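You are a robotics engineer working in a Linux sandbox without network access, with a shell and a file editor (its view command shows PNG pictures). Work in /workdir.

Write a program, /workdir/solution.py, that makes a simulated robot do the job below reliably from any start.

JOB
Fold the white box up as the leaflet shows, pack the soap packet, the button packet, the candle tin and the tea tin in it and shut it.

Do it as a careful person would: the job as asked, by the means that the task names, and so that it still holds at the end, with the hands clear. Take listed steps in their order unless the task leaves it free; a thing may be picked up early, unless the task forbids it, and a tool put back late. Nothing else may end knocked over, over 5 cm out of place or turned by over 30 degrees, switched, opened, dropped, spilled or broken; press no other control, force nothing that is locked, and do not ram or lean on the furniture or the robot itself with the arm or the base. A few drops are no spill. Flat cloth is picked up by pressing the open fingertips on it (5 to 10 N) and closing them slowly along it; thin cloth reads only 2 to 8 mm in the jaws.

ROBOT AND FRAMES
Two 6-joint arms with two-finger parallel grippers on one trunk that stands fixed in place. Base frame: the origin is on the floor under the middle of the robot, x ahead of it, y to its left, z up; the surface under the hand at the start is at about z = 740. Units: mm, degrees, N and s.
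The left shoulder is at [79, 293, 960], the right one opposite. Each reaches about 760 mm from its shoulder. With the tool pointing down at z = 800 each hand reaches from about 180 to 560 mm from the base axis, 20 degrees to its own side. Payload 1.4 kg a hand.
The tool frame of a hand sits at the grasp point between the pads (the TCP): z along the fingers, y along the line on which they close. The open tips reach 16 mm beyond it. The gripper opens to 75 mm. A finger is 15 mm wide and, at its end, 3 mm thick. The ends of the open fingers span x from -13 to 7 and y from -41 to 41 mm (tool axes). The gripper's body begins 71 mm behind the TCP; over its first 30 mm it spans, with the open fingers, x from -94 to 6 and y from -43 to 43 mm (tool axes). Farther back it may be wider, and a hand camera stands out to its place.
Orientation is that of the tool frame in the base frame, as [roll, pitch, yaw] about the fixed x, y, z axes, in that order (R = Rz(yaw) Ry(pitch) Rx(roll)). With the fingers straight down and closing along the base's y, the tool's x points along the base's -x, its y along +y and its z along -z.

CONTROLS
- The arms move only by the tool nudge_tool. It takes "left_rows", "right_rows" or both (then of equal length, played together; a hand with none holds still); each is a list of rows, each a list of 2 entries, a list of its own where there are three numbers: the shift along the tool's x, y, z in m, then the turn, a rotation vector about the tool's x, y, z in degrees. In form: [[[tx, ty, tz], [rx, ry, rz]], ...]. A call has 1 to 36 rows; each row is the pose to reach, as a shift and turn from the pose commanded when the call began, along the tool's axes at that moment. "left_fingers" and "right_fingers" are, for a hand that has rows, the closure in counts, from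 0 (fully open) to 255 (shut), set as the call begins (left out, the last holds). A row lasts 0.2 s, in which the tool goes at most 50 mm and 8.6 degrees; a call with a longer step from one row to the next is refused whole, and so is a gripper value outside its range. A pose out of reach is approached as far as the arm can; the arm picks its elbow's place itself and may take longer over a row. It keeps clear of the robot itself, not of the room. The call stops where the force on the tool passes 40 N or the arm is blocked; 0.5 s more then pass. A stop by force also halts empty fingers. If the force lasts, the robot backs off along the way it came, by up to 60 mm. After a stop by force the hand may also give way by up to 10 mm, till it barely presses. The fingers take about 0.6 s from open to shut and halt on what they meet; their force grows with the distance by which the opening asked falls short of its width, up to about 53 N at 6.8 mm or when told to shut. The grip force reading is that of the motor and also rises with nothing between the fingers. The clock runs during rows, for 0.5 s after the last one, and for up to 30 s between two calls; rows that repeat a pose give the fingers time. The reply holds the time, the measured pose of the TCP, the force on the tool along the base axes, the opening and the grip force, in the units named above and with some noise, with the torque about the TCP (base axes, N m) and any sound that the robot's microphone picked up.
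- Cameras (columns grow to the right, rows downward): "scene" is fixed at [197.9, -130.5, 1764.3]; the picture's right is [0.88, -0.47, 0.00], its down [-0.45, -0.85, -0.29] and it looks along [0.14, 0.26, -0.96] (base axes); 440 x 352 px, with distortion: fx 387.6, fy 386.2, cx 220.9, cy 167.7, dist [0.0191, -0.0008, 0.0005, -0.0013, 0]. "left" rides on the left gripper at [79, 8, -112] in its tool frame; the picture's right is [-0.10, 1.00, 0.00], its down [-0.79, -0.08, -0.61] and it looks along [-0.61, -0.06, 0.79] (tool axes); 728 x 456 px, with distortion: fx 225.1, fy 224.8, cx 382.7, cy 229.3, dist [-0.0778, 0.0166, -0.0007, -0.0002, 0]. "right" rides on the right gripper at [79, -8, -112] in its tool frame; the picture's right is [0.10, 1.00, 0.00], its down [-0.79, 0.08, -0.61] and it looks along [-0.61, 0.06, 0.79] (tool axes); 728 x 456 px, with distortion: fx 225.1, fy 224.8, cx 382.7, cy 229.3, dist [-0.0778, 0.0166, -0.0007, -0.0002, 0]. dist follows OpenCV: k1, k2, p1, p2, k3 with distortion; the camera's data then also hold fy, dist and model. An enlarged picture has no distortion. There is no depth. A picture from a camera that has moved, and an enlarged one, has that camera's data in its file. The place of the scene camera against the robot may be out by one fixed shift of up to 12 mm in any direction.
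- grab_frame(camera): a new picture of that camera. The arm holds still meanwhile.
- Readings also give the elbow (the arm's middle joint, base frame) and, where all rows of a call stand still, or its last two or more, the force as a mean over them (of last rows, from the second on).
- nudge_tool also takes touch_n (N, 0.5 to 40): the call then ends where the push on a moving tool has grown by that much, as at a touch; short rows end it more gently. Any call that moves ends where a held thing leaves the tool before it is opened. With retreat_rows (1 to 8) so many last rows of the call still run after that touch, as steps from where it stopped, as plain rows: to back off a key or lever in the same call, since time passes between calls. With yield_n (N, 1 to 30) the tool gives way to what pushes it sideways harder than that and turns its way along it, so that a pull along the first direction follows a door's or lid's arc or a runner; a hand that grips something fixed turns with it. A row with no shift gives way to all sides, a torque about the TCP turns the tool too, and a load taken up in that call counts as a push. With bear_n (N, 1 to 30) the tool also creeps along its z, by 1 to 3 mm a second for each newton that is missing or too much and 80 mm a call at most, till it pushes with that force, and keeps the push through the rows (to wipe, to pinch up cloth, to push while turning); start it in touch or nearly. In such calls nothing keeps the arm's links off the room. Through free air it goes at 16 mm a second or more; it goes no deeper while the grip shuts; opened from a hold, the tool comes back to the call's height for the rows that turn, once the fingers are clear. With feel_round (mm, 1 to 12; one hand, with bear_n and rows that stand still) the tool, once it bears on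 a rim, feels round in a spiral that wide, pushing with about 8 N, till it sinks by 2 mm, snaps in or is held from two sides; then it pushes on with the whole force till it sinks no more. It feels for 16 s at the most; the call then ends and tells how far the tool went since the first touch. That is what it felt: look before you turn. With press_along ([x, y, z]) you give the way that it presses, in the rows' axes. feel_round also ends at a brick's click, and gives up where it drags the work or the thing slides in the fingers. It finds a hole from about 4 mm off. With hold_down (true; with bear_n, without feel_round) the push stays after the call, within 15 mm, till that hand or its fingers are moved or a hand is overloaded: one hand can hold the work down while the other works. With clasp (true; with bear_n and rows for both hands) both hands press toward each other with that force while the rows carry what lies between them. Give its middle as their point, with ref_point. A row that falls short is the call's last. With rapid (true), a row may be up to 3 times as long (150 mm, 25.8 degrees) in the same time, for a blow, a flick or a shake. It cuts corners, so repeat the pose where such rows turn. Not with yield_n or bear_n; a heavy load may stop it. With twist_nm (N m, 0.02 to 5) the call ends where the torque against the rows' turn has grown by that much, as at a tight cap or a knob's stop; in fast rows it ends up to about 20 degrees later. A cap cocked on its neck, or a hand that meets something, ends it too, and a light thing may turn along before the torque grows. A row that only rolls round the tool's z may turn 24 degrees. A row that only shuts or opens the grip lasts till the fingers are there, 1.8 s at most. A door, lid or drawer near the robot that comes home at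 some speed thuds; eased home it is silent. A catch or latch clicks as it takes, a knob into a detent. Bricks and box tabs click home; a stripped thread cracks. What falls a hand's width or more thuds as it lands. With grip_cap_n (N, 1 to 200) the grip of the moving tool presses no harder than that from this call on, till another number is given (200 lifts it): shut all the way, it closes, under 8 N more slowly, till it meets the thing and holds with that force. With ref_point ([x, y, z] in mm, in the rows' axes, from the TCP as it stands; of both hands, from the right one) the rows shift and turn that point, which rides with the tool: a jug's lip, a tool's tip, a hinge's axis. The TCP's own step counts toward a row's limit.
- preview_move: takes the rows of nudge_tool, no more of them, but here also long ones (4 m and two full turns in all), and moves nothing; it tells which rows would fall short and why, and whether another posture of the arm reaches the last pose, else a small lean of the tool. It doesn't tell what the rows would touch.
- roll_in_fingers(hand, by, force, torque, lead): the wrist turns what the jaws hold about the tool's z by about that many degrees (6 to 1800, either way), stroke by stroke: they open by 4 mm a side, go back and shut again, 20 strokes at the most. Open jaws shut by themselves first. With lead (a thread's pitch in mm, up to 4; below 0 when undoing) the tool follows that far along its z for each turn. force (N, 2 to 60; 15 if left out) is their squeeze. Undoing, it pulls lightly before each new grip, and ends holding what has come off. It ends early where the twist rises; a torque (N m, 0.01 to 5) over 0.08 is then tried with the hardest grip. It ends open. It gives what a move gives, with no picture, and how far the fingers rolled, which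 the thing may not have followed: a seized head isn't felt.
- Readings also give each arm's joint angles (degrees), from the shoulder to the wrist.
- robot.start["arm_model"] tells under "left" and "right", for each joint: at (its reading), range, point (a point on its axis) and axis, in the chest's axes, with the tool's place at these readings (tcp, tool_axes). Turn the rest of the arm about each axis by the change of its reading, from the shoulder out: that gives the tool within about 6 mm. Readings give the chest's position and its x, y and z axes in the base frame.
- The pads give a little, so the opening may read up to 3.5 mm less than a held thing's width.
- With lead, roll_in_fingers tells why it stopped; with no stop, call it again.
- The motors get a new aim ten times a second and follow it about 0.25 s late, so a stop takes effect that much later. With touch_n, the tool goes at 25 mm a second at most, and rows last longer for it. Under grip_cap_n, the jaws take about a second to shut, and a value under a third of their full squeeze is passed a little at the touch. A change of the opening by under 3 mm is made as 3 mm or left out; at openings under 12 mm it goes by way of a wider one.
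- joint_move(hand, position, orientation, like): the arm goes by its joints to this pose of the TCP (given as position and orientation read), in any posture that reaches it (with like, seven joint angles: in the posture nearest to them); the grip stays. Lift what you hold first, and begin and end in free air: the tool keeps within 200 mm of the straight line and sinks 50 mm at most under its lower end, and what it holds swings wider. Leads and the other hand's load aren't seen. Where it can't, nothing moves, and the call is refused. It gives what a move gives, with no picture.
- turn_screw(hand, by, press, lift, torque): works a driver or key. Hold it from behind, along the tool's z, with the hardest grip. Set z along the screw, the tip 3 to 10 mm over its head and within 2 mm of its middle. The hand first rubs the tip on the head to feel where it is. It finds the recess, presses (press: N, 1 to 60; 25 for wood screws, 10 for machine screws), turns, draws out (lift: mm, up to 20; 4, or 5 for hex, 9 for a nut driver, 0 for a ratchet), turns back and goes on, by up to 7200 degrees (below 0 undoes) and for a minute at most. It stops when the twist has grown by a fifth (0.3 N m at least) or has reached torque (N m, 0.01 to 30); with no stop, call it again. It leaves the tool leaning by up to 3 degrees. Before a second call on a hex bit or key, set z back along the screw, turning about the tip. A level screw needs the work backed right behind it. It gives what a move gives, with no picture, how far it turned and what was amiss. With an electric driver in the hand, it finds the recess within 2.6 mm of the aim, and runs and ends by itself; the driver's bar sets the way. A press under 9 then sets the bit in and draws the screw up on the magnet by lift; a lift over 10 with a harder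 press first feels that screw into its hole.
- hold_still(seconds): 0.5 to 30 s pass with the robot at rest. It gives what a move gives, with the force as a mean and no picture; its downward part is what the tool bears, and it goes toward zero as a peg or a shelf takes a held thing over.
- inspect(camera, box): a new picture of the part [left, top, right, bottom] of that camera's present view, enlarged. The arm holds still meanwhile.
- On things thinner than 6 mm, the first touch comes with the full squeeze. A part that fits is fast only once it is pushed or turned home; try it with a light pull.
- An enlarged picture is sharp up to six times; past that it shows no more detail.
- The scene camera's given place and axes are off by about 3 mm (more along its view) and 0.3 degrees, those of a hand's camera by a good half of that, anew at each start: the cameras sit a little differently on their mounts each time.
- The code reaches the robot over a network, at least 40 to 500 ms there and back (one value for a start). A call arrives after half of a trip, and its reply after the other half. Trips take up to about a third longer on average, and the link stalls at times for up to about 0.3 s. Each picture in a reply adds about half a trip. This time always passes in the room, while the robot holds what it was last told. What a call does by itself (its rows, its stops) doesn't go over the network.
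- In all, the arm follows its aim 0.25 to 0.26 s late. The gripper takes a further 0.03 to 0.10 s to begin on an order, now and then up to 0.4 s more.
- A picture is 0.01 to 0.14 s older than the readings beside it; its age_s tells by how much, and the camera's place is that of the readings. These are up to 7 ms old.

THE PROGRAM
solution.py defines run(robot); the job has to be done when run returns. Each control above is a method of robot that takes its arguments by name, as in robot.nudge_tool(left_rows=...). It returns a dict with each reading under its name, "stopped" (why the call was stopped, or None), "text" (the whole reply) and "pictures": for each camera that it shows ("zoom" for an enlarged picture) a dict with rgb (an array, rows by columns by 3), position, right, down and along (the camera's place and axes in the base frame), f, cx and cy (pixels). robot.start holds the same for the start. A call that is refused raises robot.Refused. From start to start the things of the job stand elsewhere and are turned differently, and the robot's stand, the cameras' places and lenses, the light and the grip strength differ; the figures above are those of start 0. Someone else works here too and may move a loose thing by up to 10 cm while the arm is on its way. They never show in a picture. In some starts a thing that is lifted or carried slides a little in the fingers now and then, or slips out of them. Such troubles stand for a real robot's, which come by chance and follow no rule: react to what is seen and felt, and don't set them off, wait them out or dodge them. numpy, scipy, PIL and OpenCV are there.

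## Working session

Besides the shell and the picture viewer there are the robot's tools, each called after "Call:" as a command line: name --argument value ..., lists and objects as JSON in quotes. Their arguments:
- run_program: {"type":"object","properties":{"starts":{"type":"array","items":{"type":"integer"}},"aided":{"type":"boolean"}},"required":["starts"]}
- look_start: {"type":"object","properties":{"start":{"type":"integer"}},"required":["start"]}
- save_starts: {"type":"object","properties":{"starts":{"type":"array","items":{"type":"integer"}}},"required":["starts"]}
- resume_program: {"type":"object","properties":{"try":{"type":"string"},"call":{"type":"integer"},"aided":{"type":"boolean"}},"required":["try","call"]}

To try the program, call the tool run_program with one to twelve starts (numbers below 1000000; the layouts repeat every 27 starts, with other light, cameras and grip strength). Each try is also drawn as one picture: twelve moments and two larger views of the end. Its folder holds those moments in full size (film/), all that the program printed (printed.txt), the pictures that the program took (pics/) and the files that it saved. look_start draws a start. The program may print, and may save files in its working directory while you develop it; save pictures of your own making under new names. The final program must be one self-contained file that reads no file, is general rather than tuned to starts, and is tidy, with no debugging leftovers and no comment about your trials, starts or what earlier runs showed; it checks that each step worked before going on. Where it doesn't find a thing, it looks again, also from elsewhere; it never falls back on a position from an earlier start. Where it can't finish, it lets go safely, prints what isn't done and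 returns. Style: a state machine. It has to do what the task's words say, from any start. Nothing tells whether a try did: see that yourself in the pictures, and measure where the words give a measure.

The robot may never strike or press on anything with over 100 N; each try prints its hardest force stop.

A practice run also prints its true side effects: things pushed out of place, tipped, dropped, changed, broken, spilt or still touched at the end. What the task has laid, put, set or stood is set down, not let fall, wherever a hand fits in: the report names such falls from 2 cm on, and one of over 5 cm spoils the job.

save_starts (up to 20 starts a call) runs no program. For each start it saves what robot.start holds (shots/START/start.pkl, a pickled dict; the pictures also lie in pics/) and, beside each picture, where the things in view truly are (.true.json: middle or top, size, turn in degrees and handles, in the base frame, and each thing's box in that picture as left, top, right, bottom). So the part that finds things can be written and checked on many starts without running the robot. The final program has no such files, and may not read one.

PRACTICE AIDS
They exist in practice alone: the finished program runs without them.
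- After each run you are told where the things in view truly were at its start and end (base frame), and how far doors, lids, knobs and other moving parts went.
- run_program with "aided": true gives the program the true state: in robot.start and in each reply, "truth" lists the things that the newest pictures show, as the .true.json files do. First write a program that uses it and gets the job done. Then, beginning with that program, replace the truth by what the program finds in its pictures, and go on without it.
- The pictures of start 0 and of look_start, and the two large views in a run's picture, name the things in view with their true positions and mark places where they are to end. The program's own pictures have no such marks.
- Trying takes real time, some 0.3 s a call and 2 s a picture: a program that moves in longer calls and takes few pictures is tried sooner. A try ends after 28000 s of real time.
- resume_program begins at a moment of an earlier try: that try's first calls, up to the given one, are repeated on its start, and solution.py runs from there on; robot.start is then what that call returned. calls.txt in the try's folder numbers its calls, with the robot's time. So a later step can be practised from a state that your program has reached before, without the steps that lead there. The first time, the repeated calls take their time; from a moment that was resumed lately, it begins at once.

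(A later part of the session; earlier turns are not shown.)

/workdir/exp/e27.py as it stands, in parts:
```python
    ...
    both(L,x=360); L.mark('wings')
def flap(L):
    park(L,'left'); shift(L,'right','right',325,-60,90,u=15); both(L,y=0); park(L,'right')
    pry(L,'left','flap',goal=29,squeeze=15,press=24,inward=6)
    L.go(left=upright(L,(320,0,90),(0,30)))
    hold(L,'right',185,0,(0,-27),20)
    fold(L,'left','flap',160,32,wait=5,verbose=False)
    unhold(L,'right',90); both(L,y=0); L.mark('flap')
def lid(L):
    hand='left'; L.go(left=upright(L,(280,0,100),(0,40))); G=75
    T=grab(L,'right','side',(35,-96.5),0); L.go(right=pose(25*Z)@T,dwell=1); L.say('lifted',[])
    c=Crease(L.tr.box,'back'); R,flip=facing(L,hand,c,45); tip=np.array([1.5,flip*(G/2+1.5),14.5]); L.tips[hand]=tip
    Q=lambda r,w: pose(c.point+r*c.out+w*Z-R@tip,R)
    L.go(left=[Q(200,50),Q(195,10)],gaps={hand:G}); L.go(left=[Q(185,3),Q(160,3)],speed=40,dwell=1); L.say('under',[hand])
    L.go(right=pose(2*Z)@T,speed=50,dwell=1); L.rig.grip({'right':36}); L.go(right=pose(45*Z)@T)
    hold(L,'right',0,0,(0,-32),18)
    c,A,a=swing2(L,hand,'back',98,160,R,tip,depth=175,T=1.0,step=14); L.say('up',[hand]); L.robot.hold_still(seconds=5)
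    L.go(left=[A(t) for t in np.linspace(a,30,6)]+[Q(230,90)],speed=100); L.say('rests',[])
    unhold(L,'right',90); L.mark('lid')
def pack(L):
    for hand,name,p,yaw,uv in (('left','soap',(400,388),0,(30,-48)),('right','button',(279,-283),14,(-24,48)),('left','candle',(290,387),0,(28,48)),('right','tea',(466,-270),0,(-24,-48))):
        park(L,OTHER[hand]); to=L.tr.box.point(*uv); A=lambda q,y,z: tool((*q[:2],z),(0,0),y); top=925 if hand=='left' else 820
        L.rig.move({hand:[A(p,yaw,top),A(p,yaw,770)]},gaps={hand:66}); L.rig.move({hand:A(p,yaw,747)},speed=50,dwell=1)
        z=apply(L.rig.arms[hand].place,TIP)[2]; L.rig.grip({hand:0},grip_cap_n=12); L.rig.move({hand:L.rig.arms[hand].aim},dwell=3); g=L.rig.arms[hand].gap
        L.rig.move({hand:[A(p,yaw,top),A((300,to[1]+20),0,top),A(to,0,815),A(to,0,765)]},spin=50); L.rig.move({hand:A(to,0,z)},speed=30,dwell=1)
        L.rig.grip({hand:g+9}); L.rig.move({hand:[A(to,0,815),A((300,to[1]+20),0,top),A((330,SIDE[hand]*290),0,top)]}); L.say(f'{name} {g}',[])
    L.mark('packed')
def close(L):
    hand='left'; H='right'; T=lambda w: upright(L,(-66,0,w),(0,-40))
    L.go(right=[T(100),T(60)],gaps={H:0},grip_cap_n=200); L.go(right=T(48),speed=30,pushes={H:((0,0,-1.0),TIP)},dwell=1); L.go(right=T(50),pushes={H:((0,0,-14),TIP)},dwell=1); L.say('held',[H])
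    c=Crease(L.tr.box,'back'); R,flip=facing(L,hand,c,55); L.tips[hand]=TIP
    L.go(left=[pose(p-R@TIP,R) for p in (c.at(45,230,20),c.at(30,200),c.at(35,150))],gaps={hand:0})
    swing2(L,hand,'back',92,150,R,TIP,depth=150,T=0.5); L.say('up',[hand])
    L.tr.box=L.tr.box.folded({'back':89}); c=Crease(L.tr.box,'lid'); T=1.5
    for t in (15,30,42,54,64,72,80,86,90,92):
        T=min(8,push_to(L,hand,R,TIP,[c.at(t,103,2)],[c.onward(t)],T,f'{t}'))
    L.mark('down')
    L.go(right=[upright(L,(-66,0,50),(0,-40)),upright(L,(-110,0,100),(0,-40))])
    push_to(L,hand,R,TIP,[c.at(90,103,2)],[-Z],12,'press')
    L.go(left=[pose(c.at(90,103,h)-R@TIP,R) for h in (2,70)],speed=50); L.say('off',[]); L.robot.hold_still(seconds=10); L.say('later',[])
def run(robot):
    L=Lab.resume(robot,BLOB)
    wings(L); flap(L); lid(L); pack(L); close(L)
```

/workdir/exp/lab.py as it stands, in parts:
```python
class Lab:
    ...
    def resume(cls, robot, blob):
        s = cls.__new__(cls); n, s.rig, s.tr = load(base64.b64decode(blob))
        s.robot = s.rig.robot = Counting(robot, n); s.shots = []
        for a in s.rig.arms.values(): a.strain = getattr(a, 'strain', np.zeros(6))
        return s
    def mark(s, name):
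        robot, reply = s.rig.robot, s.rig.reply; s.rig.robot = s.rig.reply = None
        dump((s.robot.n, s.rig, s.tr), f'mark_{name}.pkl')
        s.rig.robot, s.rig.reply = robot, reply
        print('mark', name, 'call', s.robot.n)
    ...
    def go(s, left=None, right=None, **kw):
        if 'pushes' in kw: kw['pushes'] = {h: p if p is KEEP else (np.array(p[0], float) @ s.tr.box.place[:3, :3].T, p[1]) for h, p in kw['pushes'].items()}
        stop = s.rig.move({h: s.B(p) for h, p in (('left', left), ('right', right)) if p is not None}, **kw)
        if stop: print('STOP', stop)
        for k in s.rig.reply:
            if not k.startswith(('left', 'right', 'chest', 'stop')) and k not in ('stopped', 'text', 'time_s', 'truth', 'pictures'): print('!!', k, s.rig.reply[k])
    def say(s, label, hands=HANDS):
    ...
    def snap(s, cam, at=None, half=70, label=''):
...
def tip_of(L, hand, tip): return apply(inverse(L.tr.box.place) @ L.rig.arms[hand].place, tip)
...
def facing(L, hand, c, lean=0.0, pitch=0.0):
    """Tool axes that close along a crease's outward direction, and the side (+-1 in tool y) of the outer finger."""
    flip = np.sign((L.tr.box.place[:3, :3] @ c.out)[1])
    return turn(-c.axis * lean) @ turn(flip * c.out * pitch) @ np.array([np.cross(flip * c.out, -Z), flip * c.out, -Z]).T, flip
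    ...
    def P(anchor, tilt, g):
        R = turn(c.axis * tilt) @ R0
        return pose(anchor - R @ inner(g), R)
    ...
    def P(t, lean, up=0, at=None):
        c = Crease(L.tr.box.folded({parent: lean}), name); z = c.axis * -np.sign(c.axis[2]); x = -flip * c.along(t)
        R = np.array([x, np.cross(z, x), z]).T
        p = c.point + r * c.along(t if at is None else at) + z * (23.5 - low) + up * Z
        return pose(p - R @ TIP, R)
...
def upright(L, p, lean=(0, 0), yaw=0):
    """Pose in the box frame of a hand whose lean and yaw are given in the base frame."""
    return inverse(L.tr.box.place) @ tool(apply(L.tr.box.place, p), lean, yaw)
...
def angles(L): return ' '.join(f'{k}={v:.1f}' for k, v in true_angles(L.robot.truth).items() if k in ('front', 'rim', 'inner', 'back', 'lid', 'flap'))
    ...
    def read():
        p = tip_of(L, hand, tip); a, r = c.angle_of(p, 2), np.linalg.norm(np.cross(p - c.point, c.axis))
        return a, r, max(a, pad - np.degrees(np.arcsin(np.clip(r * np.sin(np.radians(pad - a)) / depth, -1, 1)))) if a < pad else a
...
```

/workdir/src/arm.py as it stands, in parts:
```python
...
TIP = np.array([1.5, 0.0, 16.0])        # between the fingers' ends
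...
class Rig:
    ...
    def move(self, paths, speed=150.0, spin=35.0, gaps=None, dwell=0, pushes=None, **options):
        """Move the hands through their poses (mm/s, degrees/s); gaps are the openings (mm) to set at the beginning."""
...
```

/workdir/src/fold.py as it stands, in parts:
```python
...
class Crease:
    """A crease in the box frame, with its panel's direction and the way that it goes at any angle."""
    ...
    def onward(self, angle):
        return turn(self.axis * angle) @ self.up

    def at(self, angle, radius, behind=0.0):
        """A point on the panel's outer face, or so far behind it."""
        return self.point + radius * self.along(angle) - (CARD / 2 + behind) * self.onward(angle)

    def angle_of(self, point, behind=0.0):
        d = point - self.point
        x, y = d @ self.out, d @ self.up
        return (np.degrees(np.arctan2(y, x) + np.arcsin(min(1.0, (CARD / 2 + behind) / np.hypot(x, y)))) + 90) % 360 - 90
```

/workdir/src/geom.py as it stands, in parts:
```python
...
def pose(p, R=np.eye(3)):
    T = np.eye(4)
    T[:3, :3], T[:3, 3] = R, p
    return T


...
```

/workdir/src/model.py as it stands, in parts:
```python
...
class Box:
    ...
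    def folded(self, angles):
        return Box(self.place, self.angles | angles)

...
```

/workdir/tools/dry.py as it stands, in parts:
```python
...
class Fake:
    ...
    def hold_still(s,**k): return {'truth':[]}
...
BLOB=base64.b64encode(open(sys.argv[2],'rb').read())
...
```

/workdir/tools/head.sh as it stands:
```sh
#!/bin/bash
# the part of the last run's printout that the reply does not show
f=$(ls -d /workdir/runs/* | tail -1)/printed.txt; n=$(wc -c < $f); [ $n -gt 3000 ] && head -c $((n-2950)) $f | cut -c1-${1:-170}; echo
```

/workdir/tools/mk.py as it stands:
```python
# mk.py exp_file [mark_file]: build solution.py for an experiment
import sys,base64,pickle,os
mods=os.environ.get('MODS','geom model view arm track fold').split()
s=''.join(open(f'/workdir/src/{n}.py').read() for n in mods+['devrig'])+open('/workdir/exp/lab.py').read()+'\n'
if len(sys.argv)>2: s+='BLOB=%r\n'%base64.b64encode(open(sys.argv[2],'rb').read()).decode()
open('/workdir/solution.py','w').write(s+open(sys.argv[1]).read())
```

Call:
resume_program --try "042_start20" --call 667 --aided true

```text
start 20: the program ran to its end; ended at 1233 s after 341 calls; force stops 0; side effects: flat box lid is still touched; picture: runs/043_start20/film.png
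truly, at the start (base frame, mm): white box middle [367.0, -48.0, 741.0], turned -92.0 degrees; soap packet middle [405.0, 237.0, 749.0], turned 151.0 degrees; white box inside top [369.0, -48.0, 743.0], turned -92.0 degrees; button packet middle [279.0, -283.0, 749.0], turned 14.0 degrees; candle tin middle [323.0, 162.0, 750.0], turned -76.0 degrees; tea tin middle [466.0, -270.0, 750.0], turned -94.0 degrees; white box left front ear middle [277.0, 75.0, 741.0], turned to -0.0 degrees (shut 90.0, open 0.0); white box right side middle [363.0, -168.0, 741.0], turned to 0.0 degrees (shut 90.0, open 0.0); white box left side middle [372.0, 72.0, 741.0], turned to 0.0 degrees (shut 90.0, open 0.0); white box right front ear middle [268.0, -165.0, 741.0], turned to -0.0 degrees (shut 90.0, open 0.0); white box right back ear middle [455.0, -171.0, 741.0], turned to 0.0 degrees (shut 90.0, open 0.0); white box front wall middle [275.0, -45.0, 741.0], turned to -0.0 degrees (shut 90.0, open 0.0); white box left back ear middle [464.0, 68.0, 741.0], turned to 0.0 degrees (shut 90.0, open 0.0); white box wall top middle [248.0, -44.0, 741.0], turned to -0.0 degrees (shut 90.0, open 0.0); white box inner wall middle [221.0, -43.0, 741.0], turned to -0.0 degrees (shut 90.0, open 0.0); white box back wall middle [460.0, -52.0, 741.0], turned to -0.0 degrees (shut 90.0, open 0.0)
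truly, at the end (base frame, mm): white box middle [326.0, -74.0, 741.0], turned -2.0 degrees; soap packet middle [404.0, 466.0, 749.0], turned -175.0 degrees; white box inside top [326.0, -72.0, 743.0], turned -2.0 degrees; button packet middle [275.0, -97.0, 752.0], turned -2.0 degrees; candle tin middle [282.0, -43.0, 753.0], turned -79.0 degrees; tea tin middle [373.0, -95.0, 753.0], turned -97.0 degrees; white box lid flap middle [324.0, -112.0, 850.0], turned to 93.9 degrees (shut 90.0, open 0.0); white box lid middle [327.0, -51.0, 827.0], turned to 58.4 degrees (shut 90.0, open 0.0); white box wall top middle [323.0, -140.0, 788.0], turned to 94.7 degrees (shut 90.0, open 0.0); white box front wall middle [323.0, -143.0, 765.0], turned to 89.4 degrees (shut 90.0, open 0.0); white box inner wall middle [323.0, -136.0, 765.0], turned to 84.4 degrees (shut 90.0, open 0.0); white box left lid wing middle [236.0, -60.0, 815.0], turned to 96.9 degrees (shut 90.0, open 0.0); white box right lid wing middle [417.0, -68.0, 815.0], turned to 94.9 degrees (shut 90.0, open 0.0); white box left front ear middle [256.0, -137.0, 765.0], turned to 89.6 degrees (shut 90.0, open 0.0); white box back wall middle [329.0, -3.0, 765.0], turned to 84.2 degrees (shut 90.0, open 0.0); white box right side middle [422.0, -78.0, 765.0], turned to 89.9 degrees (shut 90.0, open 0.0)
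truly, parts that move: white box left front ear turns from 90 (shut) to 0 (open) degrees: -0 at the start, -0 to 90 on the way, 89.6 at the end; white box right side turns from 90 (shut) to 0 (open) degrees: 0 at the start, 0 to 90.1 on the way, 89.9 at the end; white box left side turns from 90 (shut) to 0 (open) degrees: 0 at the start, 0 to 89.7 on the way, 89.7 at the end; white box right front ear turns from 90 (shut) to 0 (open) degrees: -0 at the start, -0 to -0 on the way, -0 at the end; white box right back ear turns from 90 (shut) to 0 (open) degrees: 0 at the start, 0 to 154.2 on the way, 89.3 at the end; white box front wall turns from 90 (shut) to 0 (open) degrees: -0 at the start, -0 to 89.8 on the way, 89.4 at the end; white box left back ear turns from 90 (shut) to 0 (open) degrees: 0 at the start, 0 to 156.3 on the way, 90.3 at the end; white box wall top turns from 90 (shut) to 0 (open) degrees: -0 at the start, -0 to 94.7 on the way, 94.7 at the end
p [210.   -0.    1.8] lag [-2.1 -0.2 -0.6] push [ -5.1  -0.2 -23.8] 
[789] flap pried: (325,-59,90) flap=11
flap 145/148 r27 T4.7 | 162/164 r27 T4.0
[838] rests: (325,-58,90) flap=97
[846] look 0.51 [325.1 -57.6 740. ] 89.0 true ([325.0, -58.0, 742.0], 90.0) flap=97 front=89 inner=85 LBE=90 LFE=90 LS=90 LW=97 RBE=89 RFE=90 RS=90 RW=95 rim=94
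mark flap call 846
side gap 2.3
[856] lifted: (323,-57,89,z761 t0) 
[860] under: (323,-58,89,z762 t1)  | l tip [231.3  -0.8   2.9] lag [ 2.3 -0.7 -1.5] push [-0.3 -0.1  0.2] 
back 19/12 r158 T1.9 | 31/22 r158 T1.7 | 44/36 r158 T1.3 | 58/49 r159 T1.1 | 71/63 r159 T0.9 | 85/77 r160 T0.8 | 97/90 r159 T1.0
[886] up: (324,-58,89) back=90 LFE=90 lid=10 | l tip [ 52.4   0.6 159.5] lag [ 2.3  0.7 -0.8] push [-1.  -0.1 -0.2] 
[889] rests: (324,-58,89) back=37 flap=94
mark lid call 893
[911] soap 0.0: (324,-58,89) lid=-1
[929] button 36.9: (324,-58,89) 
[947] candle 44.8: (324,-58,90) 
[965] tea 42.9: (324,-58,90) 
mark packed call 965
[971] held: (324,-58,90) LBE=88 | r tip [-68.5   0.5  48.4] lag [-2.5  0.3 -1.6] push [  0.7  -0.  -13.9] 
back 50/-1 r150 T0.1 | 63/-1 r148 T0.0 | 76/-1 r149 T0.4 | 89/-1 r152 T1.1
[981] up: (324,-58,90) lid=5 | l tip [ 74.7   1.5 153.8] lag [1.2 1.6 2.4] push [-1.2 -0.2 -0.7] 
[983] 15: (324,-58,90) lid=11 | l tip [ 48.4  -0.4 150.2] lag [ 0.2 -0.3  0.9] push [-1.6 -0.1 -0.5] 
[985] 30: (324,-58,90) back=91 lid=25 | l tip [ 24.9   0.8 139.9] lag [ 2.1  0.9 -0.4] push [-2.   0.1 -0.8] 
[987] 42: (324,-58,90) lid=38 | l tip [  6.    0.9 127.8] lag [ 1.2  0.9 -0.7] push [-1.6 -0.  -1.4] 
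[989] 54: (324,-58,90) lid=51 | l tip [ -9.8   0.8 112.4] lag [ 0.6  0.8 -1. ] push [-1.6 -0.3 -1.4] 
[991] 64: (324,-58,90) lid=62 | l tip [-19.8   1.1  97.4] lag [ 0.6  1.2 -1. ] push [-0.5  0.  -1.5] 
[993] 72: (324,-58,90) lid=69 | l tip [-24.8   1.   86. ] lag [1.7 1.1 0.6] push [-1.4 -0.  -1.8] 
[995] 80: (324,-58,90) flap=95 lid=72 | l tip [-27.    0.7  80.5] lag [3.7 0.7 8.9] push [-5.4 -0.6 -5.1] 
[997] 86: (324,-58,89)  | l tip [-27.2   0.2  78.9] lag [ 5.3  0.2 18. ] push [ -9.1  -1.2 -12.7] 
[999] 90: (324,-58,89)  | l tip [-27.2   0.4  78. ] lag [ 5.9  0.5 24.2] push [-10.9  -1.3 -16.1] 
[1001] 92: (324,-59,89,z742 t1) rim=95 | l tip [-27.7   0.7  77.9] lag [ 5.5  0.7 27.7] push [-10.9  -1.3 -17.3] 
mark down call 1001
[1005] press: (326,-66,88)  | l tip [-33.3  -0.3  76.3] lag [-0.2 -0.2 22.5] push [ -6.2  -1.1 -18.9] 
[1007] off: (326,-74,88) back=84 flap=94 LBE=90 lid=58
[1008] later: (326,-74,88)
```

```bash
cd /workdir && tools/head.sh 150
```

```text
lag before [  1.9   4.5 -11.2   0.7  -1.1   0. ]
lag after [-0.4  0.4 -0.4 -0.   0.   0.1]
[680]    squeezed gap 71.1: (252,4,1) inner=85 LBE=90 LS=90 LW=97 RBE=89 RS=90 | r tip [182.3 -59.3   0.3] lag [-1.5  0.6 -2.4] push [  0.    6.5 -21.
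[682]    gap 68.4: (252,5,1) RW=28 | r tip [183.2 -56.1   0.5] lag [ 1.   1.9 -1.8] push [  0.    5.  -21.4] 
[688] right wing pried: (251,5,1) RW=11
right wing 151/153 r28 T4.5 | 158/160 r27 T4.4
[743] rests: (252,5,1) RW=95
[751] look 0.76 [253.4   4.4 740. ] 0.1 true ([252.0, 4.0, 742.0], 1.0) front=89 inner=85 LBE
```

```bash
cd /workdir
cat > exp/e28.py <<'EOF'
def run(robot):
    L=Lab.resume(robot,BLOB); hand='left'; H='right'
    c=Crease(L.tr.box,'back'); R,flip=facing(L,hand,c,55); c=Crease(L.tr.box,'lid')
    lid=lambda t: pose(c.at(t,103,2)-R@TIP,R); F=lambda f: {hand:((-0.3*f,0,-f),TIP)}
    L.go(left=lid(68),pushes=F(1.5),dwell=2); L.say('back off',[hand])
    T=lambda u,w: upright(L,(u,0,w),(0,-50))
    L.go(right=upright(L,(-66,0,50),(0,-40))); L.go(right=[T(-78,66)],dwell=1); L.say('ready')
    L.go(right=T(-53,68),speed=30,pushes={H:((0.7,0,0),TIP)},dwell=1); L.say('tuck')
    L.go(left=lid(78),right=T(-55,58),speed=25,pushes=F(2)|{H:((0.7,0,0),TIP)},dwell=1); L.say('down')
    L.go(right=[T(-85,66),T(-150,130)]); L.say('away',[hand])
    for t,f in ((84,2),(90,2),(90,5),(90,10),(90,18)):
        L.go(left=lid(t),pushes={hand:((0,0,-f),TIP)},speed=30,dwell=1); L.say(f'{t} {f}',[hand])
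    L.mark('shut')
    for h in (2,8,20,50,120):
        L.go(left=pose(c.at(90,103,h)-R@TIP,R),speed=50,dwell=1); L.say(f'off {h}',[hand])
    L.robot.hold_still(seconds=10); L.say('later',[])
EOF
python3 tools/dry.py exp/e28.py runs/043_start20/mark_down.pkl 2>&1| grep -E -B1 'WARN|Fail|Error' | cut -c1-150; python3 tools/mk.py exp/e28.py runs/043_start20/mark_down.pkl
```

```text
(no output)
```

Call:
resume_program --try "043_start20" --call 1001 --aided true

```text
start 20: the program ran to its end; ended at 1258 s after 33 calls; force stops 0; side effects: none; picture: runs/044_start20/film.png
truly, at the start (base frame, mm): white box middle [367.0, -48.0, 741.0], turned -92.0 degrees; soap packet middle [405.0, 237.0, 749.0], turned 151.0 degrees; white box inside top [369.0, -48.0, 743.0], turned -92.0 degrees; button packet middle [279.0, -283.0, 749.0], turned 14.0 degrees; candle tin middle [323.0, 162.0, 750.0], turned -76.0 degrees; tea tin middle [466.0, -270.0, 750.0], turned -94.0 degrees; white box left front ear middle [277.0, 75.0, 741.0], turned to -0.0 degrees (shut 90.0, open 0.0); white box right side middle [363.0, -168.0, 741.0], turned to 0.0 degrees (shut 90.0, open 0.0); white box left side middle [372.0, 72.0, 741.0], turned to 0.0 degrees (shut 90.0, open 0.0); white box right front ear middle [268.0, -165.0, 741.0], turned to -0.0 degrees (shut 90.0, open 0.0); white box right back ear middle [455.0, -171.0, 741.0], turned to 0.0 degrees (shut 90.0, open 0.0); white box front wall middle [275.0, -45.0, 741.0], turned to -0.0 degrees (shut 90.0, open 0.0); white box left back ear middle [464.0, 68.0, 741.0], turned to 0.0 degrees (shut 90.0, open 0.0); white box wall top middle [248.0, -44.0, 741.0], turned to -0.0 degrees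 (shut 90.0, open 0.0); white box inner wall middle [221.0, -43.0, 741.0], turned to -0.0 degrees (shut 90.0, open 0.0); white box back wall middle [460.0, -52.0, 741.0], turned to -0.0 degrees (shut 90.0, open 0.0)
truly, at the end (base frame, mm): white box middle [325.0, -59.0, 741.0], turned -1.0 degrees; soap packet middle [404.0, 466.0, 749.0], turned -175.0 degrees; white box inside top [325.0, -57.0, 743.0], turned -1.0 degrees; button packet middle [275.0, -84.0, 752.0], turned 0.0 degrees; candle tin middle [280.0, -30.0, 753.0], turned -77.0 degrees; tea tin middle [372.0, -80.0, 753.0], turned -95.0 degrees; white box lid flap middle [325.0, -20.0, 892.0], turned to 96.9 degrees (shut 90.0, open 0.0); white box lid middle [325.0, 18.0, 840.0], turned to 56.0 degrees (shut 90.0, open 0.0); white box wall top middle [324.0, -125.0, 788.0], turned to 94.6 degrees (shut 90.0, open 0.0); white box right lid wing middle [416.0, -1.0, 837.0], turned to 94.9 degrees (shut 90.0, open 0.0); white box front wall middle [324.0, -128.0, 765.0], turned to 89.4 degrees (shut 90.0, open 0.0); white box left lid wing middle [235.0, 1.0, 837.0], turned to 96.9 degrees (shut 90.0, open 0.0); white box inner wall middle [324.0, -121.0, 765.0], turned to 84.5 degrees (shut 90.0, open 0.0); white box right side middle [421.0, -60.0, 765.0], turned to 89.9 degrees (shut 90.0, open 0.0); white box left side middle [228.0, -58.0, 765.0], turned to 89.8 degrees (shut 90.0, open 0.0); white box back wall middle [325.0, 25.0, 760.0], turned to 52.9 degrees (shut 90.0, open 0.0)
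truly, parts that move: white box left front ear turns from 90 (shut) to 0 (open) degrees: -0 at the start, -0 to -0 on the way, -0 at the end; white box right side turns from 90 (shut) to 0 (open) degrees: 0 at the start, 0 to 90 on the way, 89.9 at the end; white box left side turns from 90 (shut) to 0 (open) degrees: 0 at the start, 0 to 89.8 on the way, 89.8 at the end; white box right front ear turns from 90 (shut) to 0 (open) degrees: -0 at the start, -0 to -0 on the way, -0 at the end; white box right back ear turns from 90 (shut) to 0 (open) degrees: 0 at the start, 0 to 100.6 on the way, 100.6 at the end; white box front wall turns from 90 (shut) to 0 (open) degrees: -0 at the start, -0 to 89.8 on the way, 89.4 at the end; white box left back ear turns from 90 (shut) to 0 (open) degrees: 0 at the start, 0 to 90.4 on the way, 87.9 at the end; white box wall top turns from 90 (shut) to 0 (open) degrees: -0 at the start, -0 to 94.7 on the way, 94.6 at the end
[1003] back off: (324,-59,89) back=90 flap=95 front=90 inner=84 LS=90 LW=97 lid=68 RS=90 RW=95 rim=95 | l tip [-22.5   1.8  87.6] lag [ 1.2  1.8 -4.4] push [-0.8 -0.7 -1.7] 
[1007] ready: (324,-59,89)  | l tip [-23.1   2.   86.9] lag [ 0.6  2.  -5.1] push [-0.3 -0.6 -1. ]  | r tip [-76.4  -1.7  66.7] lag [ 1.6 -1.8  0.7] push [-0.8  0.6  0.6] 
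[1009] tuck: (324,-59,89) flap=113 | l tip [-23.    2.   86.9] lag [ 0.7  2.  -5.1] push [-0.3 -0.6 -1. ]  | r tip [-54.3   0.1  67.5] lag [-1.3 -0.1 -0.5] push [ 1.5 -0.2 -0.2] 
[1011] down: (324,-58,89) flap=119 lid=76 | l tip [-26.4   1.2  74.3] lag [ 3.3  1.2 -0.8] push [-2.3 -0.2 -2.4]  | r tip [-54.8   1.1  57.8] lag [ 0.2  1.  -0.2] push [0.5 0.  0.5] 
[1013] away: (324,-58,89) flap=98 | l tip [-26.5   1.1  74.2] lag [ 3.2  1.2 -0.9] push [-2.1 -0.1 -2.4] 
[1015] 84 2: (324,-58,89) flap=97 lid=84 | l tip [-27.9   0.8  60.9] lag [ 4.1  0.8 -3.7] push [-1.5 -0.2 -1.8] 
[1017] 90 2: (324,-58,89) lid=91 | l tip [-28.4   0.8  49.1] lag [ 4.7  0.9 -4.7] push [-1.7 -0.2 -1.7] 
[1019] 90 5: (324,-58,89) lid=93 | l tip [-27.2   0.5  45.8] lag [ 5.9  0.5 -8. ] push [-1.4  0.  -4. ] 
[1021] 90 10: (324,-58,89)  | l tip [-26.5  -0.2  44.2] lag [ 6.6 -0.1 -9.7] push [-1.2  0.3 -8.5] 
[1023] 90 18: (324,-58,89)  | l tip [-25.1   1.2  41.6] lag [  8.    1.2 -12.2] push [ -0.5   0.7 -16.2] 
mark shut call 1023
[1025] off 2: (325,-59,89) lid=90 | l tip [-33.   -1.7  52.2] lag [ 0.1 -1.7 -1.6] push [ 0.3 -0.1  0.3] 
[1027] off 8: (325,-59,89) lid=88 | l tip [-33.4  -2.2  57.5] lag [-0.3 -2.1 -2.3] push [ 0.6 -0.1  0.5] 
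[1029] off 20: (325,-59,89) back=86 lid=84 | l tip [-33.3  -2.4  70.3] lag [-0.5 -2.3 -1.5] push [ 0.5 -0.1  0.3] 
[1031] off 50: (325,-59,89) back=84 lid=72 | l tip [-31.6   0.5  97.4] lag [ 0.7  0.6 -4.4] push [ 0.8 -0.3  0.7] 
[1033] off 120: (325,-59,89) back=53 lid=56 | l tip [-32.4   0.5 168.6] lag [-1.4  0.6 -3.2] push [ 1.2 -0.2  0.8] 
[1034] later: (325,-59,89)
```

```bash
cd /workdir
python3 - <<'EOF'
s=open('/workdir/exp/e27.py').read()
s=s[s.index('def flap'):s.index('def close')].replace("'flap',160,32,wait=5","'flap',106,32,wait=0").replace("facing(L,hand,c,45)","facing(L,hand,c,50)").replace("step=14)","step=14,verbose=False)")
s=s.replace("        L.rig.move({hand:[A(p,yaw,top),A(p,yaw,770)]},gaps={hand:66});","        L.rig.move({hand:[A(p,yaw,top),A(p,yaw,830)]},gaps={hand:66}); L.snap(hand); p=[t for t in L.robot.truth if t['name'].startswith(name)][0]['centre']\n        L.rig.move({hand:[A(p,yaw,800),A(p,yaw,770)]});")
s+='''def close(L):
    hand='left'; H='right'; T=lambda u,w: upright(L,(u,0,w),(0,-50)); L.tips[H]=TIP
    L.go(right=[T(-65,100),T(-65,60)],gaps={H:0},grip_cap_n=200); L.go(right=T(-65,48),speed=30,pushes={H:((0,0,-1.0),TIP)},dwell=1); L.go(right=T(-65,50),pushes={H:((0,0,-12),TIP)},dwell=1); L.say('held',[H])
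    c=Crease(L.tr.box,'back'); R,flip=facing(L,hand,c,55); L.tips[hand]=TIP; P=lambda p: pose(p-R@TIP,R)
    L.go(left=[P(c.at(40,250)),P(c.at(22,210)),P(c.at(26,150))],gaps={hand:0})
    L.go(left=[P(c.at(t,150,2)) for t in (45,60,75,90)],speed=70,pushes={hand:([f*c.onward(t) for t,f in ((45,.3),(60,.5),(75,.8),(90,1.2))],TIP)})
    L.tr.box=L.tr.box.folded({'back':90}); c=Crease(L.tr.box,'lid'); ts=(15,30,42,56)
    L.go(left=[P(c.at(t,103,2)) for t in ts],speed=60,pushes={hand:([1.8*c.onward(t) for t in ts],TIP)},dwell=1); L.say('over',[hand]); L.mark('over')
    lid=c.angle_of(tip_of(L,hand,TIP),2); f0=L.tr.box.angles['flap']; print('reads',lid,f0)
    def on(l,f,h=2):
        k=Crease(L.tr.box.folded({'lid':l}),'flap'); p=k.at(f,27,h); return T(p[0],p[2]),k.onward(f)
    L.go(right=[T(-65,50),T(-110,75),T(-105,135),on(lid,f0,12)[0]]); L.go(right=on(lid+2,f0+4)[0],speed=30,pushes={H:((0,0,-1.0),TIP)},dwell=1); L.say('taken',[H])
    L.go(left=[P(c.at(lid,103,25)),P(np.array([95,0,90])),P(np.array([88,0,36]))]); L.go(left=P(np.array([72.5,0,36])),speed=30,dwell=1); L.say('backed')
    for l,f in ((62,75),(66,92),(67,106),(72,106),(78,104)):
        p,n=on(l,f); F=3.8*(f-f0)/(104-f0)*n[0]
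        L.go(right=p,left=P(np.array([72.5,0,36])),speed=30,pushes={H:((F+0.4,0,-1.2),TIP),hand:((-F,0,0),TIP)},dwell=1); L.say(f'{l} {f}')
    L.mark('tucked')
    L.go(right=[T(-75,60),T(-150,130)],left=P(np.array([72.5,0,36]))); L.say('away',[])
    L.go(left=[P(np.array([95,0,50])),P(np.array([80,0,110])),P(c.at(74,103,10))])
    for t,f in ((82,3),(90,3),(90,8)):
        L.go(left=P(c.at(t,103,2)),pushes={hand:((0,0,-f),TIP)},speed=30,dwell=1); L.say(f'{t} {f}',[hand])
    L.mark('shut')
    L.go(left=[P(c.at(90,103,h)) for h in (2,130)],speed=80); L.say('off',[])
    for k in (5,25,30): L.robot.hold_still(seconds=k); print(angles(L))
def run(robot):
    L=Lab.resume(robot,BLOB)
    flap(L); lid(L); pack(L); close(L)
'''
open('/workdir/exp/e29.py','w').write(s)
s=open('/workdir/exp/e29.py').read().replace("p=[t for t in L.robot.truth if t['name'].startswith(name)][0]['centre']","p=([t['centre'] for t in L.robot.truth if t['name'].startswith(name)]+[p])[0]")
open('/workdir/exp/e29.py','w').write(s)
EOF
python3 tools/dry.py exp/e29.py runs/043_start20/mark_wings.pkl 2>&1| grep -E -B1 'WARN|Fail|Error' | cut -c1-150; python3 tools/mk.py exp/e29.py runs/043_start20/mark_wings.pkl
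```

```text
(no output)
```

Call:
resume_program --try "043_start20" --call 751 --aided true

```text
start 20: the program ran to its end; ended at 1284 s after 260 calls; force stops 0; side effects: flat box flap is still touched; picture: runs/045_start20/film.png
truly, at the start (base frame, mm): white box middle [367.0, -48.0, 741.0], turned -92.0 degrees; soap packet middle [405.0, 237.0, 749.0], turned 151.0 degrees; white box inside top [369.0, -48.0, 743.0], turned -92.0 degrees; button packet middle [279.0, -283.0, 749.0], turned 14.0 degrees; candle tin middle [323.0, 162.0, 750.0], turned -76.0 degrees; tea tin middle [466.0, -270.0, 750.0], turned -94.0 degrees; white box left front ear middle [277.0, 75.0, 741.0], turned to -0.0 degrees (shut 90.0, open 0.0); white box right side middle [363.0, -168.0, 741.0], turned to 0.0 degrees (shut 90.0, open 0.0); white box left side middle [372.0, 72.0, 741.0], turned to 0.0 degrees (shut 90.0, open 0.0); white box right front ear middle [268.0, -165.0, 741.0], turned to -0.0 degrees (shut 90.0, open 0.0); white box right back ear middle [455.0, -171.0, 741.0], turned to 0.0 degrees (shut 90.0, open 0.0); white box front wall middle [275.0, -45.0, 741.0], turned to -0.0 degrees (shut 90.0, open 0.0); white box left back ear middle [464.0, 68.0, 741.0], turned to 0.0 degrees (shut 90.0, open 0.0); white box wall top middle [248.0, -44.0, 741.0], turned to -0.0 degrees (shut 90.0, open 0.0); white box inner wall middle [221.0, -43.0, 741.0], turned to -0.0 degrees (shut 90.0, open 0.0); white box back wall middle [460.0, -52.0, 741.0], turned to -0.0 degrees (shut 90.0, open 0.0)
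truly, at the end (base frame, mm): white box middle [318.0, -149.0, 741.0], turned -5.0 degrees; soap packet middle [404.0, 466.0, 749.0], turned -175.0 degrees; white box inside top [318.0, -147.0, 743.0], turned -5.0 degrees; button packet middle [270.0, -167.0, 752.0], turned -4.0 degrees; candle tin middle [278.0, -113.0, 753.0], turned -82.0 degrees; tea tin middle [366.0, -169.0, 753.0], turned -99.0 degrees; white box lid flap middle [315.0, -187.0, 868.0], turned to 50.1 degrees (shut 90.0, open 0.0); white box wall top middle [312.0, -214.0, 788.0], turned to 93.7 degrees (shut 90.0, open 0.0); white box lid middle [321.0, -120.0, 829.0], turned to 60.3 degrees (shut 90.0, open 0.0); white box front wall middle [312.0, -218.0, 765.0], turned to 89.4 degrees (shut 90.0, open 0.0); white box inner wall middle [313.0, -211.0, 765.0], turned to 85.4 degrees (shut 90.0, open 0.0); white box right lid wing middle [410.0, -141.0, 818.0], turned to 94.9 degrees (shut 90.0, open 0.0); white box left lid wing middle [230.0, -125.0, 818.0], turned to 96.8 degrees (shut 90.0, open 0.0); white box right side middle [414.0, -157.0, 765.0], turned to 89.9 degrees (shut 90.0, open 0.0); white box back wall middle [325.0, -75.0, 765.0], turned to 79.2 degrees (shut 90.0, open 0.0); white box left side middle [222.0, -140.0, 765.0], turned to 89.6 degrees (shut 90.0, open 0.0)
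truly, parts that move: white box left front ear turns from 90 (shut) to 0 (open) degrees: -0 at the start, -0 to 89.6 on the way, 89.6 at the end; white box right side turns from 90 (shut) to 0 (open) degrees: 0 at the start, 0 to 90 on the way, 89.9 at the end; white box left side turns from 90 (shut) to 0 (open) degrees: 0 at the start, 0 to 89.7 on the way, 89.6 at the end; white box right front ear turns from 90 (shut) to 0 (open) degrees: -0 at the start, -0 to -0 on the way, -0 at the end; white box right back ear turns from 90 (shut) to 0 (open) degrees: 0 at the start, 0 to 90.1 on the way, 89.1 at the end; white box front wall turns from 90 (shut) to 0 (open) degrees: -0 at the start, -0 to 89.5 on the way, 89.4 at the end; white box left back ear turns from 90 (shut) to 0 (open) degrees: 0 at the start, 0 to 90.4 on the way, 90 at the end; white box wall top turns from 90 (shut) to 0 (open) degrees: -0 at the start, -0 to 93.9 on the way, 93.7 at the end
8] lag [ 4.  -1.  -1.6] push [-1.1 -0.3 -0.4] 
back 84/76 r161 T1.0 | 98/90 r161 T1.7
[875] up: (323,-61,89) back=90 LFE=90 lid=10 | l tip [ 50.7   0.4 161.6] lag [0.7 0.5 1.3] push [-1.6 -0.1 -0.7] 
[878] rests: (323,-61,89) back=37 flap=54
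mark lid call 882
[903] soap 0.0: (323,-60,89) lid=-1
[924] button 37.2: (323,-60,89) 
[945] candle 44.8: (323,-60,89) 
[966] tea 42.9: (323,-60,89) 
mark packed call 966
[972] held: (323,-60,89) LBE=87 | r tip [-67.1  -0.3  48.5] lag [-2.1 -0.5 -1.5] push [  0.8  -0.  -11.9] 
[978] over: (323,-60,89) back=90 lid=53 | l tip [-13.2   0.4 110.4] lag [1.3 0.4 1.4] push [-2.2 -0.1 -1.9] 
mark over call 978
reads 54.94198695311212 56.70010623695061
[982] taken: (323,-61,89) flap=64 LBE=90 lid=54 | r tip [-65.4  -0.1 110.8] lag [-1.5 -0.3  1.8] push [ 1.7 -0.1 -2.1] 
[986] backed: (323,-61,89)  | l tip [74.  -1.5 36.9] lag [ 1.6 -1.4  0.9] push [-1.5 -0.2 -0.7]  | r tip [-65.3  -0.2 110.8] lag [-1.4 -0.4  1.8] push [ 1.7 -0.1 -2.1] 
[988] 62 75: (323,-58,89) flap=77 lid=60 | l tip [71.8 -1.6 37.5] lag [-0.7 -1.6  1.5] push [-1.1 -0.1 -0.2]  | r tip [-64.5   0.1  91.5] lag [ 0.5 -0.   0.2] push [ 0.4  0.3 -0.7] 
[990] 66 92: (323,-58,89) flap=92 lid=63 | l tip [71.4 -1.1 37.5] lag [-1.1 -1.   1.4] push [-2.4 -0.2  0. ]  | r tip [-60.5   0.1  81. ] lag [ 0.8 -0.   4. ] push [ 3.9 -0.2 -2.6] 
[992] 67 106: (322,-87,88) back=57 lid=32 | l tip [68.3  0.7 38.7] lag [-4.2  0.8  2.7] push [-2.1 -0.4  0.6]  | r tip [-49.9  -0.7  76.2] lag [ 5.7 -0.8  4. ] push [ 1.1  0.3 -0.3] 
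[994] 72 106: (322,-87,88)  | l tip [67.9  0.1 39.1] lag [-4.6  0.2  3.1] push [-1.6 -0.2  0.6]  | r tip [-50.    0.9  65.8] lag [7.2 0.8 4.5] push [0.3 0.3 0.1] 
[996] 78 104: (322,-87,88)  | l tip [67.8  0.1 39.1] lag [-4.7  0.2  3.1] push [-1.4 -0.2  0.6]  | r tip [-50.8   0.9  52.3] lag [8.  0.7 4.2] push [-0.3  0.3  0.4] 
mark tucked call 996
[998] away: (322,-87,88) back=54 flap=57
[1002] 82 3: (321,-134,85) back=90 lid=55 | l tip [-30.5  -1.3  67.3] lag [ 2.  -1.3  1. ] push [-1.1  0.1 -3.6] 
[1004] 90 3: (321,-134,85) lid=74 | l tip [-34.6  -1.4  58.4] lag [-0.6 -1.3  6.4] push [-1.1 -0.1 -4.5] 
[1006] 90 8: (321,-134,85) flap=47 lid=84 | l tip [-34.1  -2.3  52.8] lag [-0.1 -2.3  0.7] push [ 0.2  0.3 -8.1] 
mark shut call 1006
[1008] off: (318,-149,85) back=80 flap=50 lid=60
flap=50.0 rim=93.8 lid=60.5 front=89.4 inner=85.4 back=79.5
flap=50.0 rim=93.7 lid=60.4 front=89.4 inner=85.4 back=79.3
flap=50.1 rim=93.7 lid=60.3 front=89.4 inner=85.4 back=79.2
```

```bash
cd /workdir && tools/head.sh 150
```

```text
right gap 2.3
[765] shifted: (325,-60,90) front=89 inner=85 LBE=90 LS=90 RBE=89 RS=90 RW=95 rim=94
[769] look 0.55 [324.8 -60.8 740. ] 89.0 true ([325.0, -60.0, 742.0], 90.0) front=89 inner=85 LBE=90 LFE=90 LS=90 LW=97 RBE=89 RFE=90 RS=90 RW=95 rim=
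[781]    squeezed gap 69.5: (325,-59,90) LW=97 | l tip [214.   -0.7   2.2] lag [ 0.7 -0.6 -0.3] push [ -6.8  -0.  -23.6] 
[783]    gap 66.9: (325,-59,90) flap=31 | l tip [210.3  -1.1   2.1
```

```bash
cd /workdir
cat > exp/e30.py <<'EOF'
def close(L):
    hand='left'; H='right'; v=20; T=lambda u,w: upright(L,(u,v,w),(0,-50)); L.tips[H]=TIP
    L.go(right=[T(-65,100),T(-65,60)],gaps={H:0},grip_cap_n=200); L.go(right=T(-65,48),speed=30,pushes={H:((0,0,-1.0),TIP)},dwell=1); L.go(right=T(-65,50),pushes={H:((0,0,-12),TIP)},dwell=1)
    c=Crease(L.tr.box,'back'); R,flip=facing(L,hand,c,55); L.tips[hand]=TIP; P=lambda p: pose(p+v*Y-R@TIP,R)
    L.go(left=[P(c.at(40,250)),P(c.at(22,210)),P(c.at(26,150))],gaps={hand:0})
    L.go(left=[P(c.at(t,150,2)) for t in (45,60,75,90)],speed=70,pushes={hand:([f*c.onward(t) for t,f in ((45,.3),(60,.5),(75,.8),(90,1.2))],TIP)})
    L.tr.box=L.tr.box.folded({'back':90}); c=Crease(L.tr.box,'lid'); ts=(15,30,44,58)
    L.go(left=[P(c.at(t,103,2)) for t in ts],speed=60,pushes={hand:([1.8*c.onward(t) for t in ts],TIP)},dwell=1); L.say('over',[hand])
    lid=c.angle_of(tip_of(L,hand,TIP),3); f0=L.tr.box.angles['flap']; print('reads',lid,f0)
    def pinch(l,f,up=0,more=0):
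        A=c.at(l,93); d=Crease(L.tr.box.folded({'lid':l}),'flap').at(f,30)-A; g=np.linalg.norm(d); y=-d/g
        R=np.array([Y,y,np.cross(Y,y)]).T; tip=np.array([1.5,g/2,15.5])
        return pose(A-40*Y+up*Z-R@tip,R),g,tip
    L.go(right=[T(-65,50),T(-110,75),T(-115,150)]); L.mark('over')
    Q,g,tip=pinch(lid,f0,18); L.tips[H]=tip; L.go(right=[pose([-30,0,15])@Q,Q],gaps={H:g}); L.snap(H)
    Q,g,tip=pinch(62,f0); L.go(right=Q,speed=30,pushes={H:((0,0,-1.8),tip)},dwell=1); L.say('taken',[H])
    L.go(left=P(c.at(lid,103,10)),dwell=1); L.say('left off',[H])
    for l,f in ((64,72),(65,84),(66,96),(67,108)):
        Q,g,tip=pinch(l,f); L.tips[H]=tip
        L.go(right=Q,left=P(c.at(l-3,103,6)),gaps={H:g},speed=30,pushes={H:((0,0,-1.8),tip)},dwell=1); L.say(f'{l} {f} g{g:.0f}/{L.rig.arms[H].gap}',[H])
    for l in (72,77):
        Q,g,tip=pinch(l,108); L.go(right=Q,left=P(c.at(l-3,103,4)),speed=30,pushes={H:((0,0,-2.5),tip)},dwell=1); L.say(f'{l}',[H])
    L.mark('tucked')
    L.go(left=P(c.at(77,103,2)),speed=30,pushes={hand:((0,0,-2),TIP)},dwell=1); L.say('left on',[hand])
    L.go(right=[pose([0,0,4])@Q,pose([-20,0,50])@Q,pose([-100,0,80])@Q],gaps={H:g+14}); L.say('away',[hand])
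    for t,f in ((84,4),(90,4),(90,8)):
        L.go(left=P(c.at(t,103,2)),pushes={hand:((0,0,-f),TIP)},speed=30,dwell=1); L.say(f'{t} {f}',[hand])
    L.mark('shut')
    L.go(left=[P(c.at(90,103,h)) for h in (2,130)],speed=80); L.say('off',[])
    for k in (5,25,30): L.robot.hold_still(seconds=k); print(angles(L))
def run(robot):
    L=Lab.resume(robot,BLOB); close(L)
EOF
python3 tools/dry.py exp/e30.py runs/045_start20/mark_packed.pkl 2>&1| grep -E -B1 'WARN|Fail|Error' | cut -c1-150; python3 tools/mk.py exp/e30.py runs/045_start20/mark_packed.pkl
```

```text
(no output)
```

Call:
resume_program --try "045_start20" --call 966 --aided true

```text
start 20: the program ran to its end; ended at 1285 s after 48 calls; force stops 0; side effects: none; picture: runs/046_start20/film.png
truly, at the start (base frame, mm): white box middle [367.0, -48.0, 741.0], turned -92.0 degrees; soap packet middle [405.0, 237.0, 749.0], turned 151.0 degrees; white box inside top [369.0, -48.0, 743.0], turned -92.0 degrees; button packet middle [279.0, -283.0, 749.0], turned 14.0 degrees; candle tin middle [323.0, 162.0, 750.0], turned -76.0 degrees; tea tin middle [466.0, -270.0, 750.0], turned -94.0 degrees; white box left front ear middle [277.0, 75.0, 741.0], turned to -0.0 degrees (shut 90.0, open 0.0); white box right side middle [363.0, -168.0, 741.0], turned to 0.0 degrees (shut 90.0, open 0.0); white box left side middle [372.0, 72.0, 741.0], turned to 0.0 degrees (shut 90.0, open 0.0); white box right front ear middle [268.0, -165.0, 741.0], turned to -0.0 degrees (shut 90.0, open 0.0); white box right back ear middle [455.0, -171.0, 741.0], turned to 0.0 degrees (shut 90.0, open 0.0); white box front wall middle [275.0, -45.0, 741.0], turned to -0.0 degrees (shut 90.0, open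 0.0); white box left back ear middle [464.0, 68.0, 741.0], turned to 0.0 degrees (shut 90.0, open 0.0); white box wall top middle [248.0, -44.0, 741.0], turned to -0.0 degrees (shut 90.0, open 0.0); white box inner wall middle [221.0, -43.0, 741.0], turned to -0.0 degrees (shut 90.0, open 0.0); white box back wall middle [460.0, -52.0, 741.0], turned to -0.0 degrees (shut 90.0, open 0.0)
truly, at the end (base frame, mm): white box middle [321.0, -52.0, 741.0], turned 2.0 degrees; soap packet middle [404.0, 466.0, 749.0], turned -175.0 degrees; white box inside top [321.0, -50.0, 743.0], turned 2.0 degrees; button packet middle [274.0, -78.0, 752.0], turned 2.0 degrees; candle tin middle [277.0, -24.0, 753.0], turned -75.0 degrees; tea tin middle [371.0, -68.0, 753.0], turned -92.0 degrees; white box lid flap middle [319.0, 5.0, 915.0], turned to 40.2 degrees (shut 90.0, open 0.0); white box wall top middle [324.0, -118.0, 788.0], turned to 93.6 degrees (shut 90.0, open 0.0); white box lid middle [318.0, 33.0, 841.0], turned to 51.0 degrees (shut 90.0, open 0.0); white box left lid wing middle [229.0, 12.0, 840.0], turned to 96.9 degrees (shut 90.0, open 0.0); white box front wall middle [324.0, -121.0, 765.0], turned to 89.4 degrees (shut 90.0, open 0.0); white box inner wall middle [323.0, -114.0, 765.0], turned to 85.5 degrees (shut 90.0, open 0.0); white box right lid wing middle [409.0, 19.0, 840.0], turned to 94.9 degrees (shut 90.0, open 0.0); white box left side middle [225.0, -55.0, 765.0], turned to 89.6 degrees (shut 90.0, open 0.0); white box left back ear middle [248.0, 12.0, 765.0], turned to 88.3 degrees (shut 90.0, open 0.0); white box right side middle [418.0, -48.0, 765.0], turned to 89.9 degrees (shut 90.0, open 0.0)
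truly, parts that move: white box left front ear turns from 90 (shut) to 0 (open) degrees: -0 at the start, -0 to -0 on the way, -0 at the end; white box right side turns from 90 (shut) to 0 (open) degrees: 0 at the start, 0 to 90 on the way, 89.9 at the end; white box left side turns from 90 (shut) to 0 (open) degrees: 0 at the start, 0 to 89.7 on the way, 89.6 at the end; white box right front ear turns from 90 (shut) to 0 (open) degrees: -0 at the start, -0 to -0 on the way, -0 at the end; white box right back ear turns from 90 (shut) to 0 (open) degrees: 0 at the start, 0 to 89.9 on the way, 89.3 at the end; white box front wall turns from 90 (shut) to 0 (open) degrees: -0 at the start, -0 to 89.6 on the way, 89.4 at the end; white box left back ear turns from 90 (shut) to 0 (open) degrees: 0 at the start, 0 to 90.3 on the way, 88.3 at the end; white box wall top turns from 90 (shut) to 0 (open) degrees: -0 at the start, -0 to 93.8 on the way, 93.6 at the end
[978] over: (323,-60,89) back=90 flap=54 front=90 inner=85 LBE=90 LS=90 LW=97 lid=55 RW=95 rim=94 | l tip [-14.7  21.6 106.7] lag [1.9 1.7 0.6] push [-2.6 -0.4 -2. ] 
reads 57.70299563134782 56.70010623695061
mark over call 980
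[985] taken: (323,-61,89) flap=60 lid=63 RS=90 | r tip [-14.4 -39.6  90.9] lag [-1.8  0.3 -2.5] push [ 0.4  0.1 -1. ] 
[987] left off: (323,-61,89)  | r tip [-14.3 -39.4  90.8] lag [-1.7  0.5 -2.6] push [ 0.4  0.1 -0.9] 
[989] 64 72 g54/54.0: (323,-61,89) flap=62 lid=69 | r tip [-19.3 -38.9  85.1] lag [-5.2  0.9 -5.5] push [0.9 0.3 0. ] 
[991] 65 84 g50/50.2: (322,-56,90) lid=72 | r tip [-20.7 -38.1  83.5] lag [-5.9  1.8 -5.6] push [ 1.   0.2 -0.2] 
[993] 66 96 g46/46.0: (321,-52,91) back=90 lid=75 | r tip [-21.8 -37.6  81. ] lag [-6.4  2.2 -6.7] push [ 1.  -0.1 -0.2] 
[995] 67 108 g41/41.0: (319,-45,92) flap=63 lid=77 | r tip [-20.8 -37.2  79.3] lag [-4.6  2.7 -6.9] push [0.3 0.  0.3] 
[997] 72: (319,-45,92) lid=80 | r tip [-23.2 -37.2  74.5] lag [-4.1  2.6 -4.1] push [ 1.1 -0.  -1.6] 
[999] 77: (320,-44,92) lid=81 | r tip [-25.3 -38.3  70.8] lag [-4.   1.6 -0.1] push [ 2.8 -0.2 -3.4] 
mark tucked call 999
[1001] left on: (320,-44,93) flap=60 | l tip [-25.2  20.   69.5] lag [ 5.4  0.1 -5.6] push [-2.1 -0.1 -1.6] 
[1003] away: (320,-44,93) flap=57 | l tip [-25.2  20.   69.5] lag [ 5.4  0.1 -5.6] push [-2.1 -0.1 -1.6] 
[1005] 84 4: (320,-44,93) back=90 flap=35 lid=86 | l tip [-27.9  20.   59.2] lag [ 5.2  0.1 -3.6] push [-2.   0.2 -3.9] 
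[1007] 90 4: (321,-49,92) flap=28 | l tip [-32.5  18.7  56.9] lag [ 1.6 -1.3  4.9] push [-2.4  0.  -5.7] 
[1009] 90 8: (321,-49,92) flap=18 lid=87 | l tip [-32.1  18.1  54.5] lag [ 1.9 -1.8  2.5] push [-2.2 -0.  -9.2] 
mark shut call 1009
[1011] off: (321,-52,92) back=51 flap=40 LBE=88 lid=51
flap=40.2 rim=93.6 lid=51.0 front=89.4 inner=85.5 back=51.0
flap=40.2 rim=93.6 lid=51.0 front=89.4 inner=85.5 back=51.0
flap=40.2 rim=93.6 lid=51.0 front=89.4 inner=85.5 back=51.0
```

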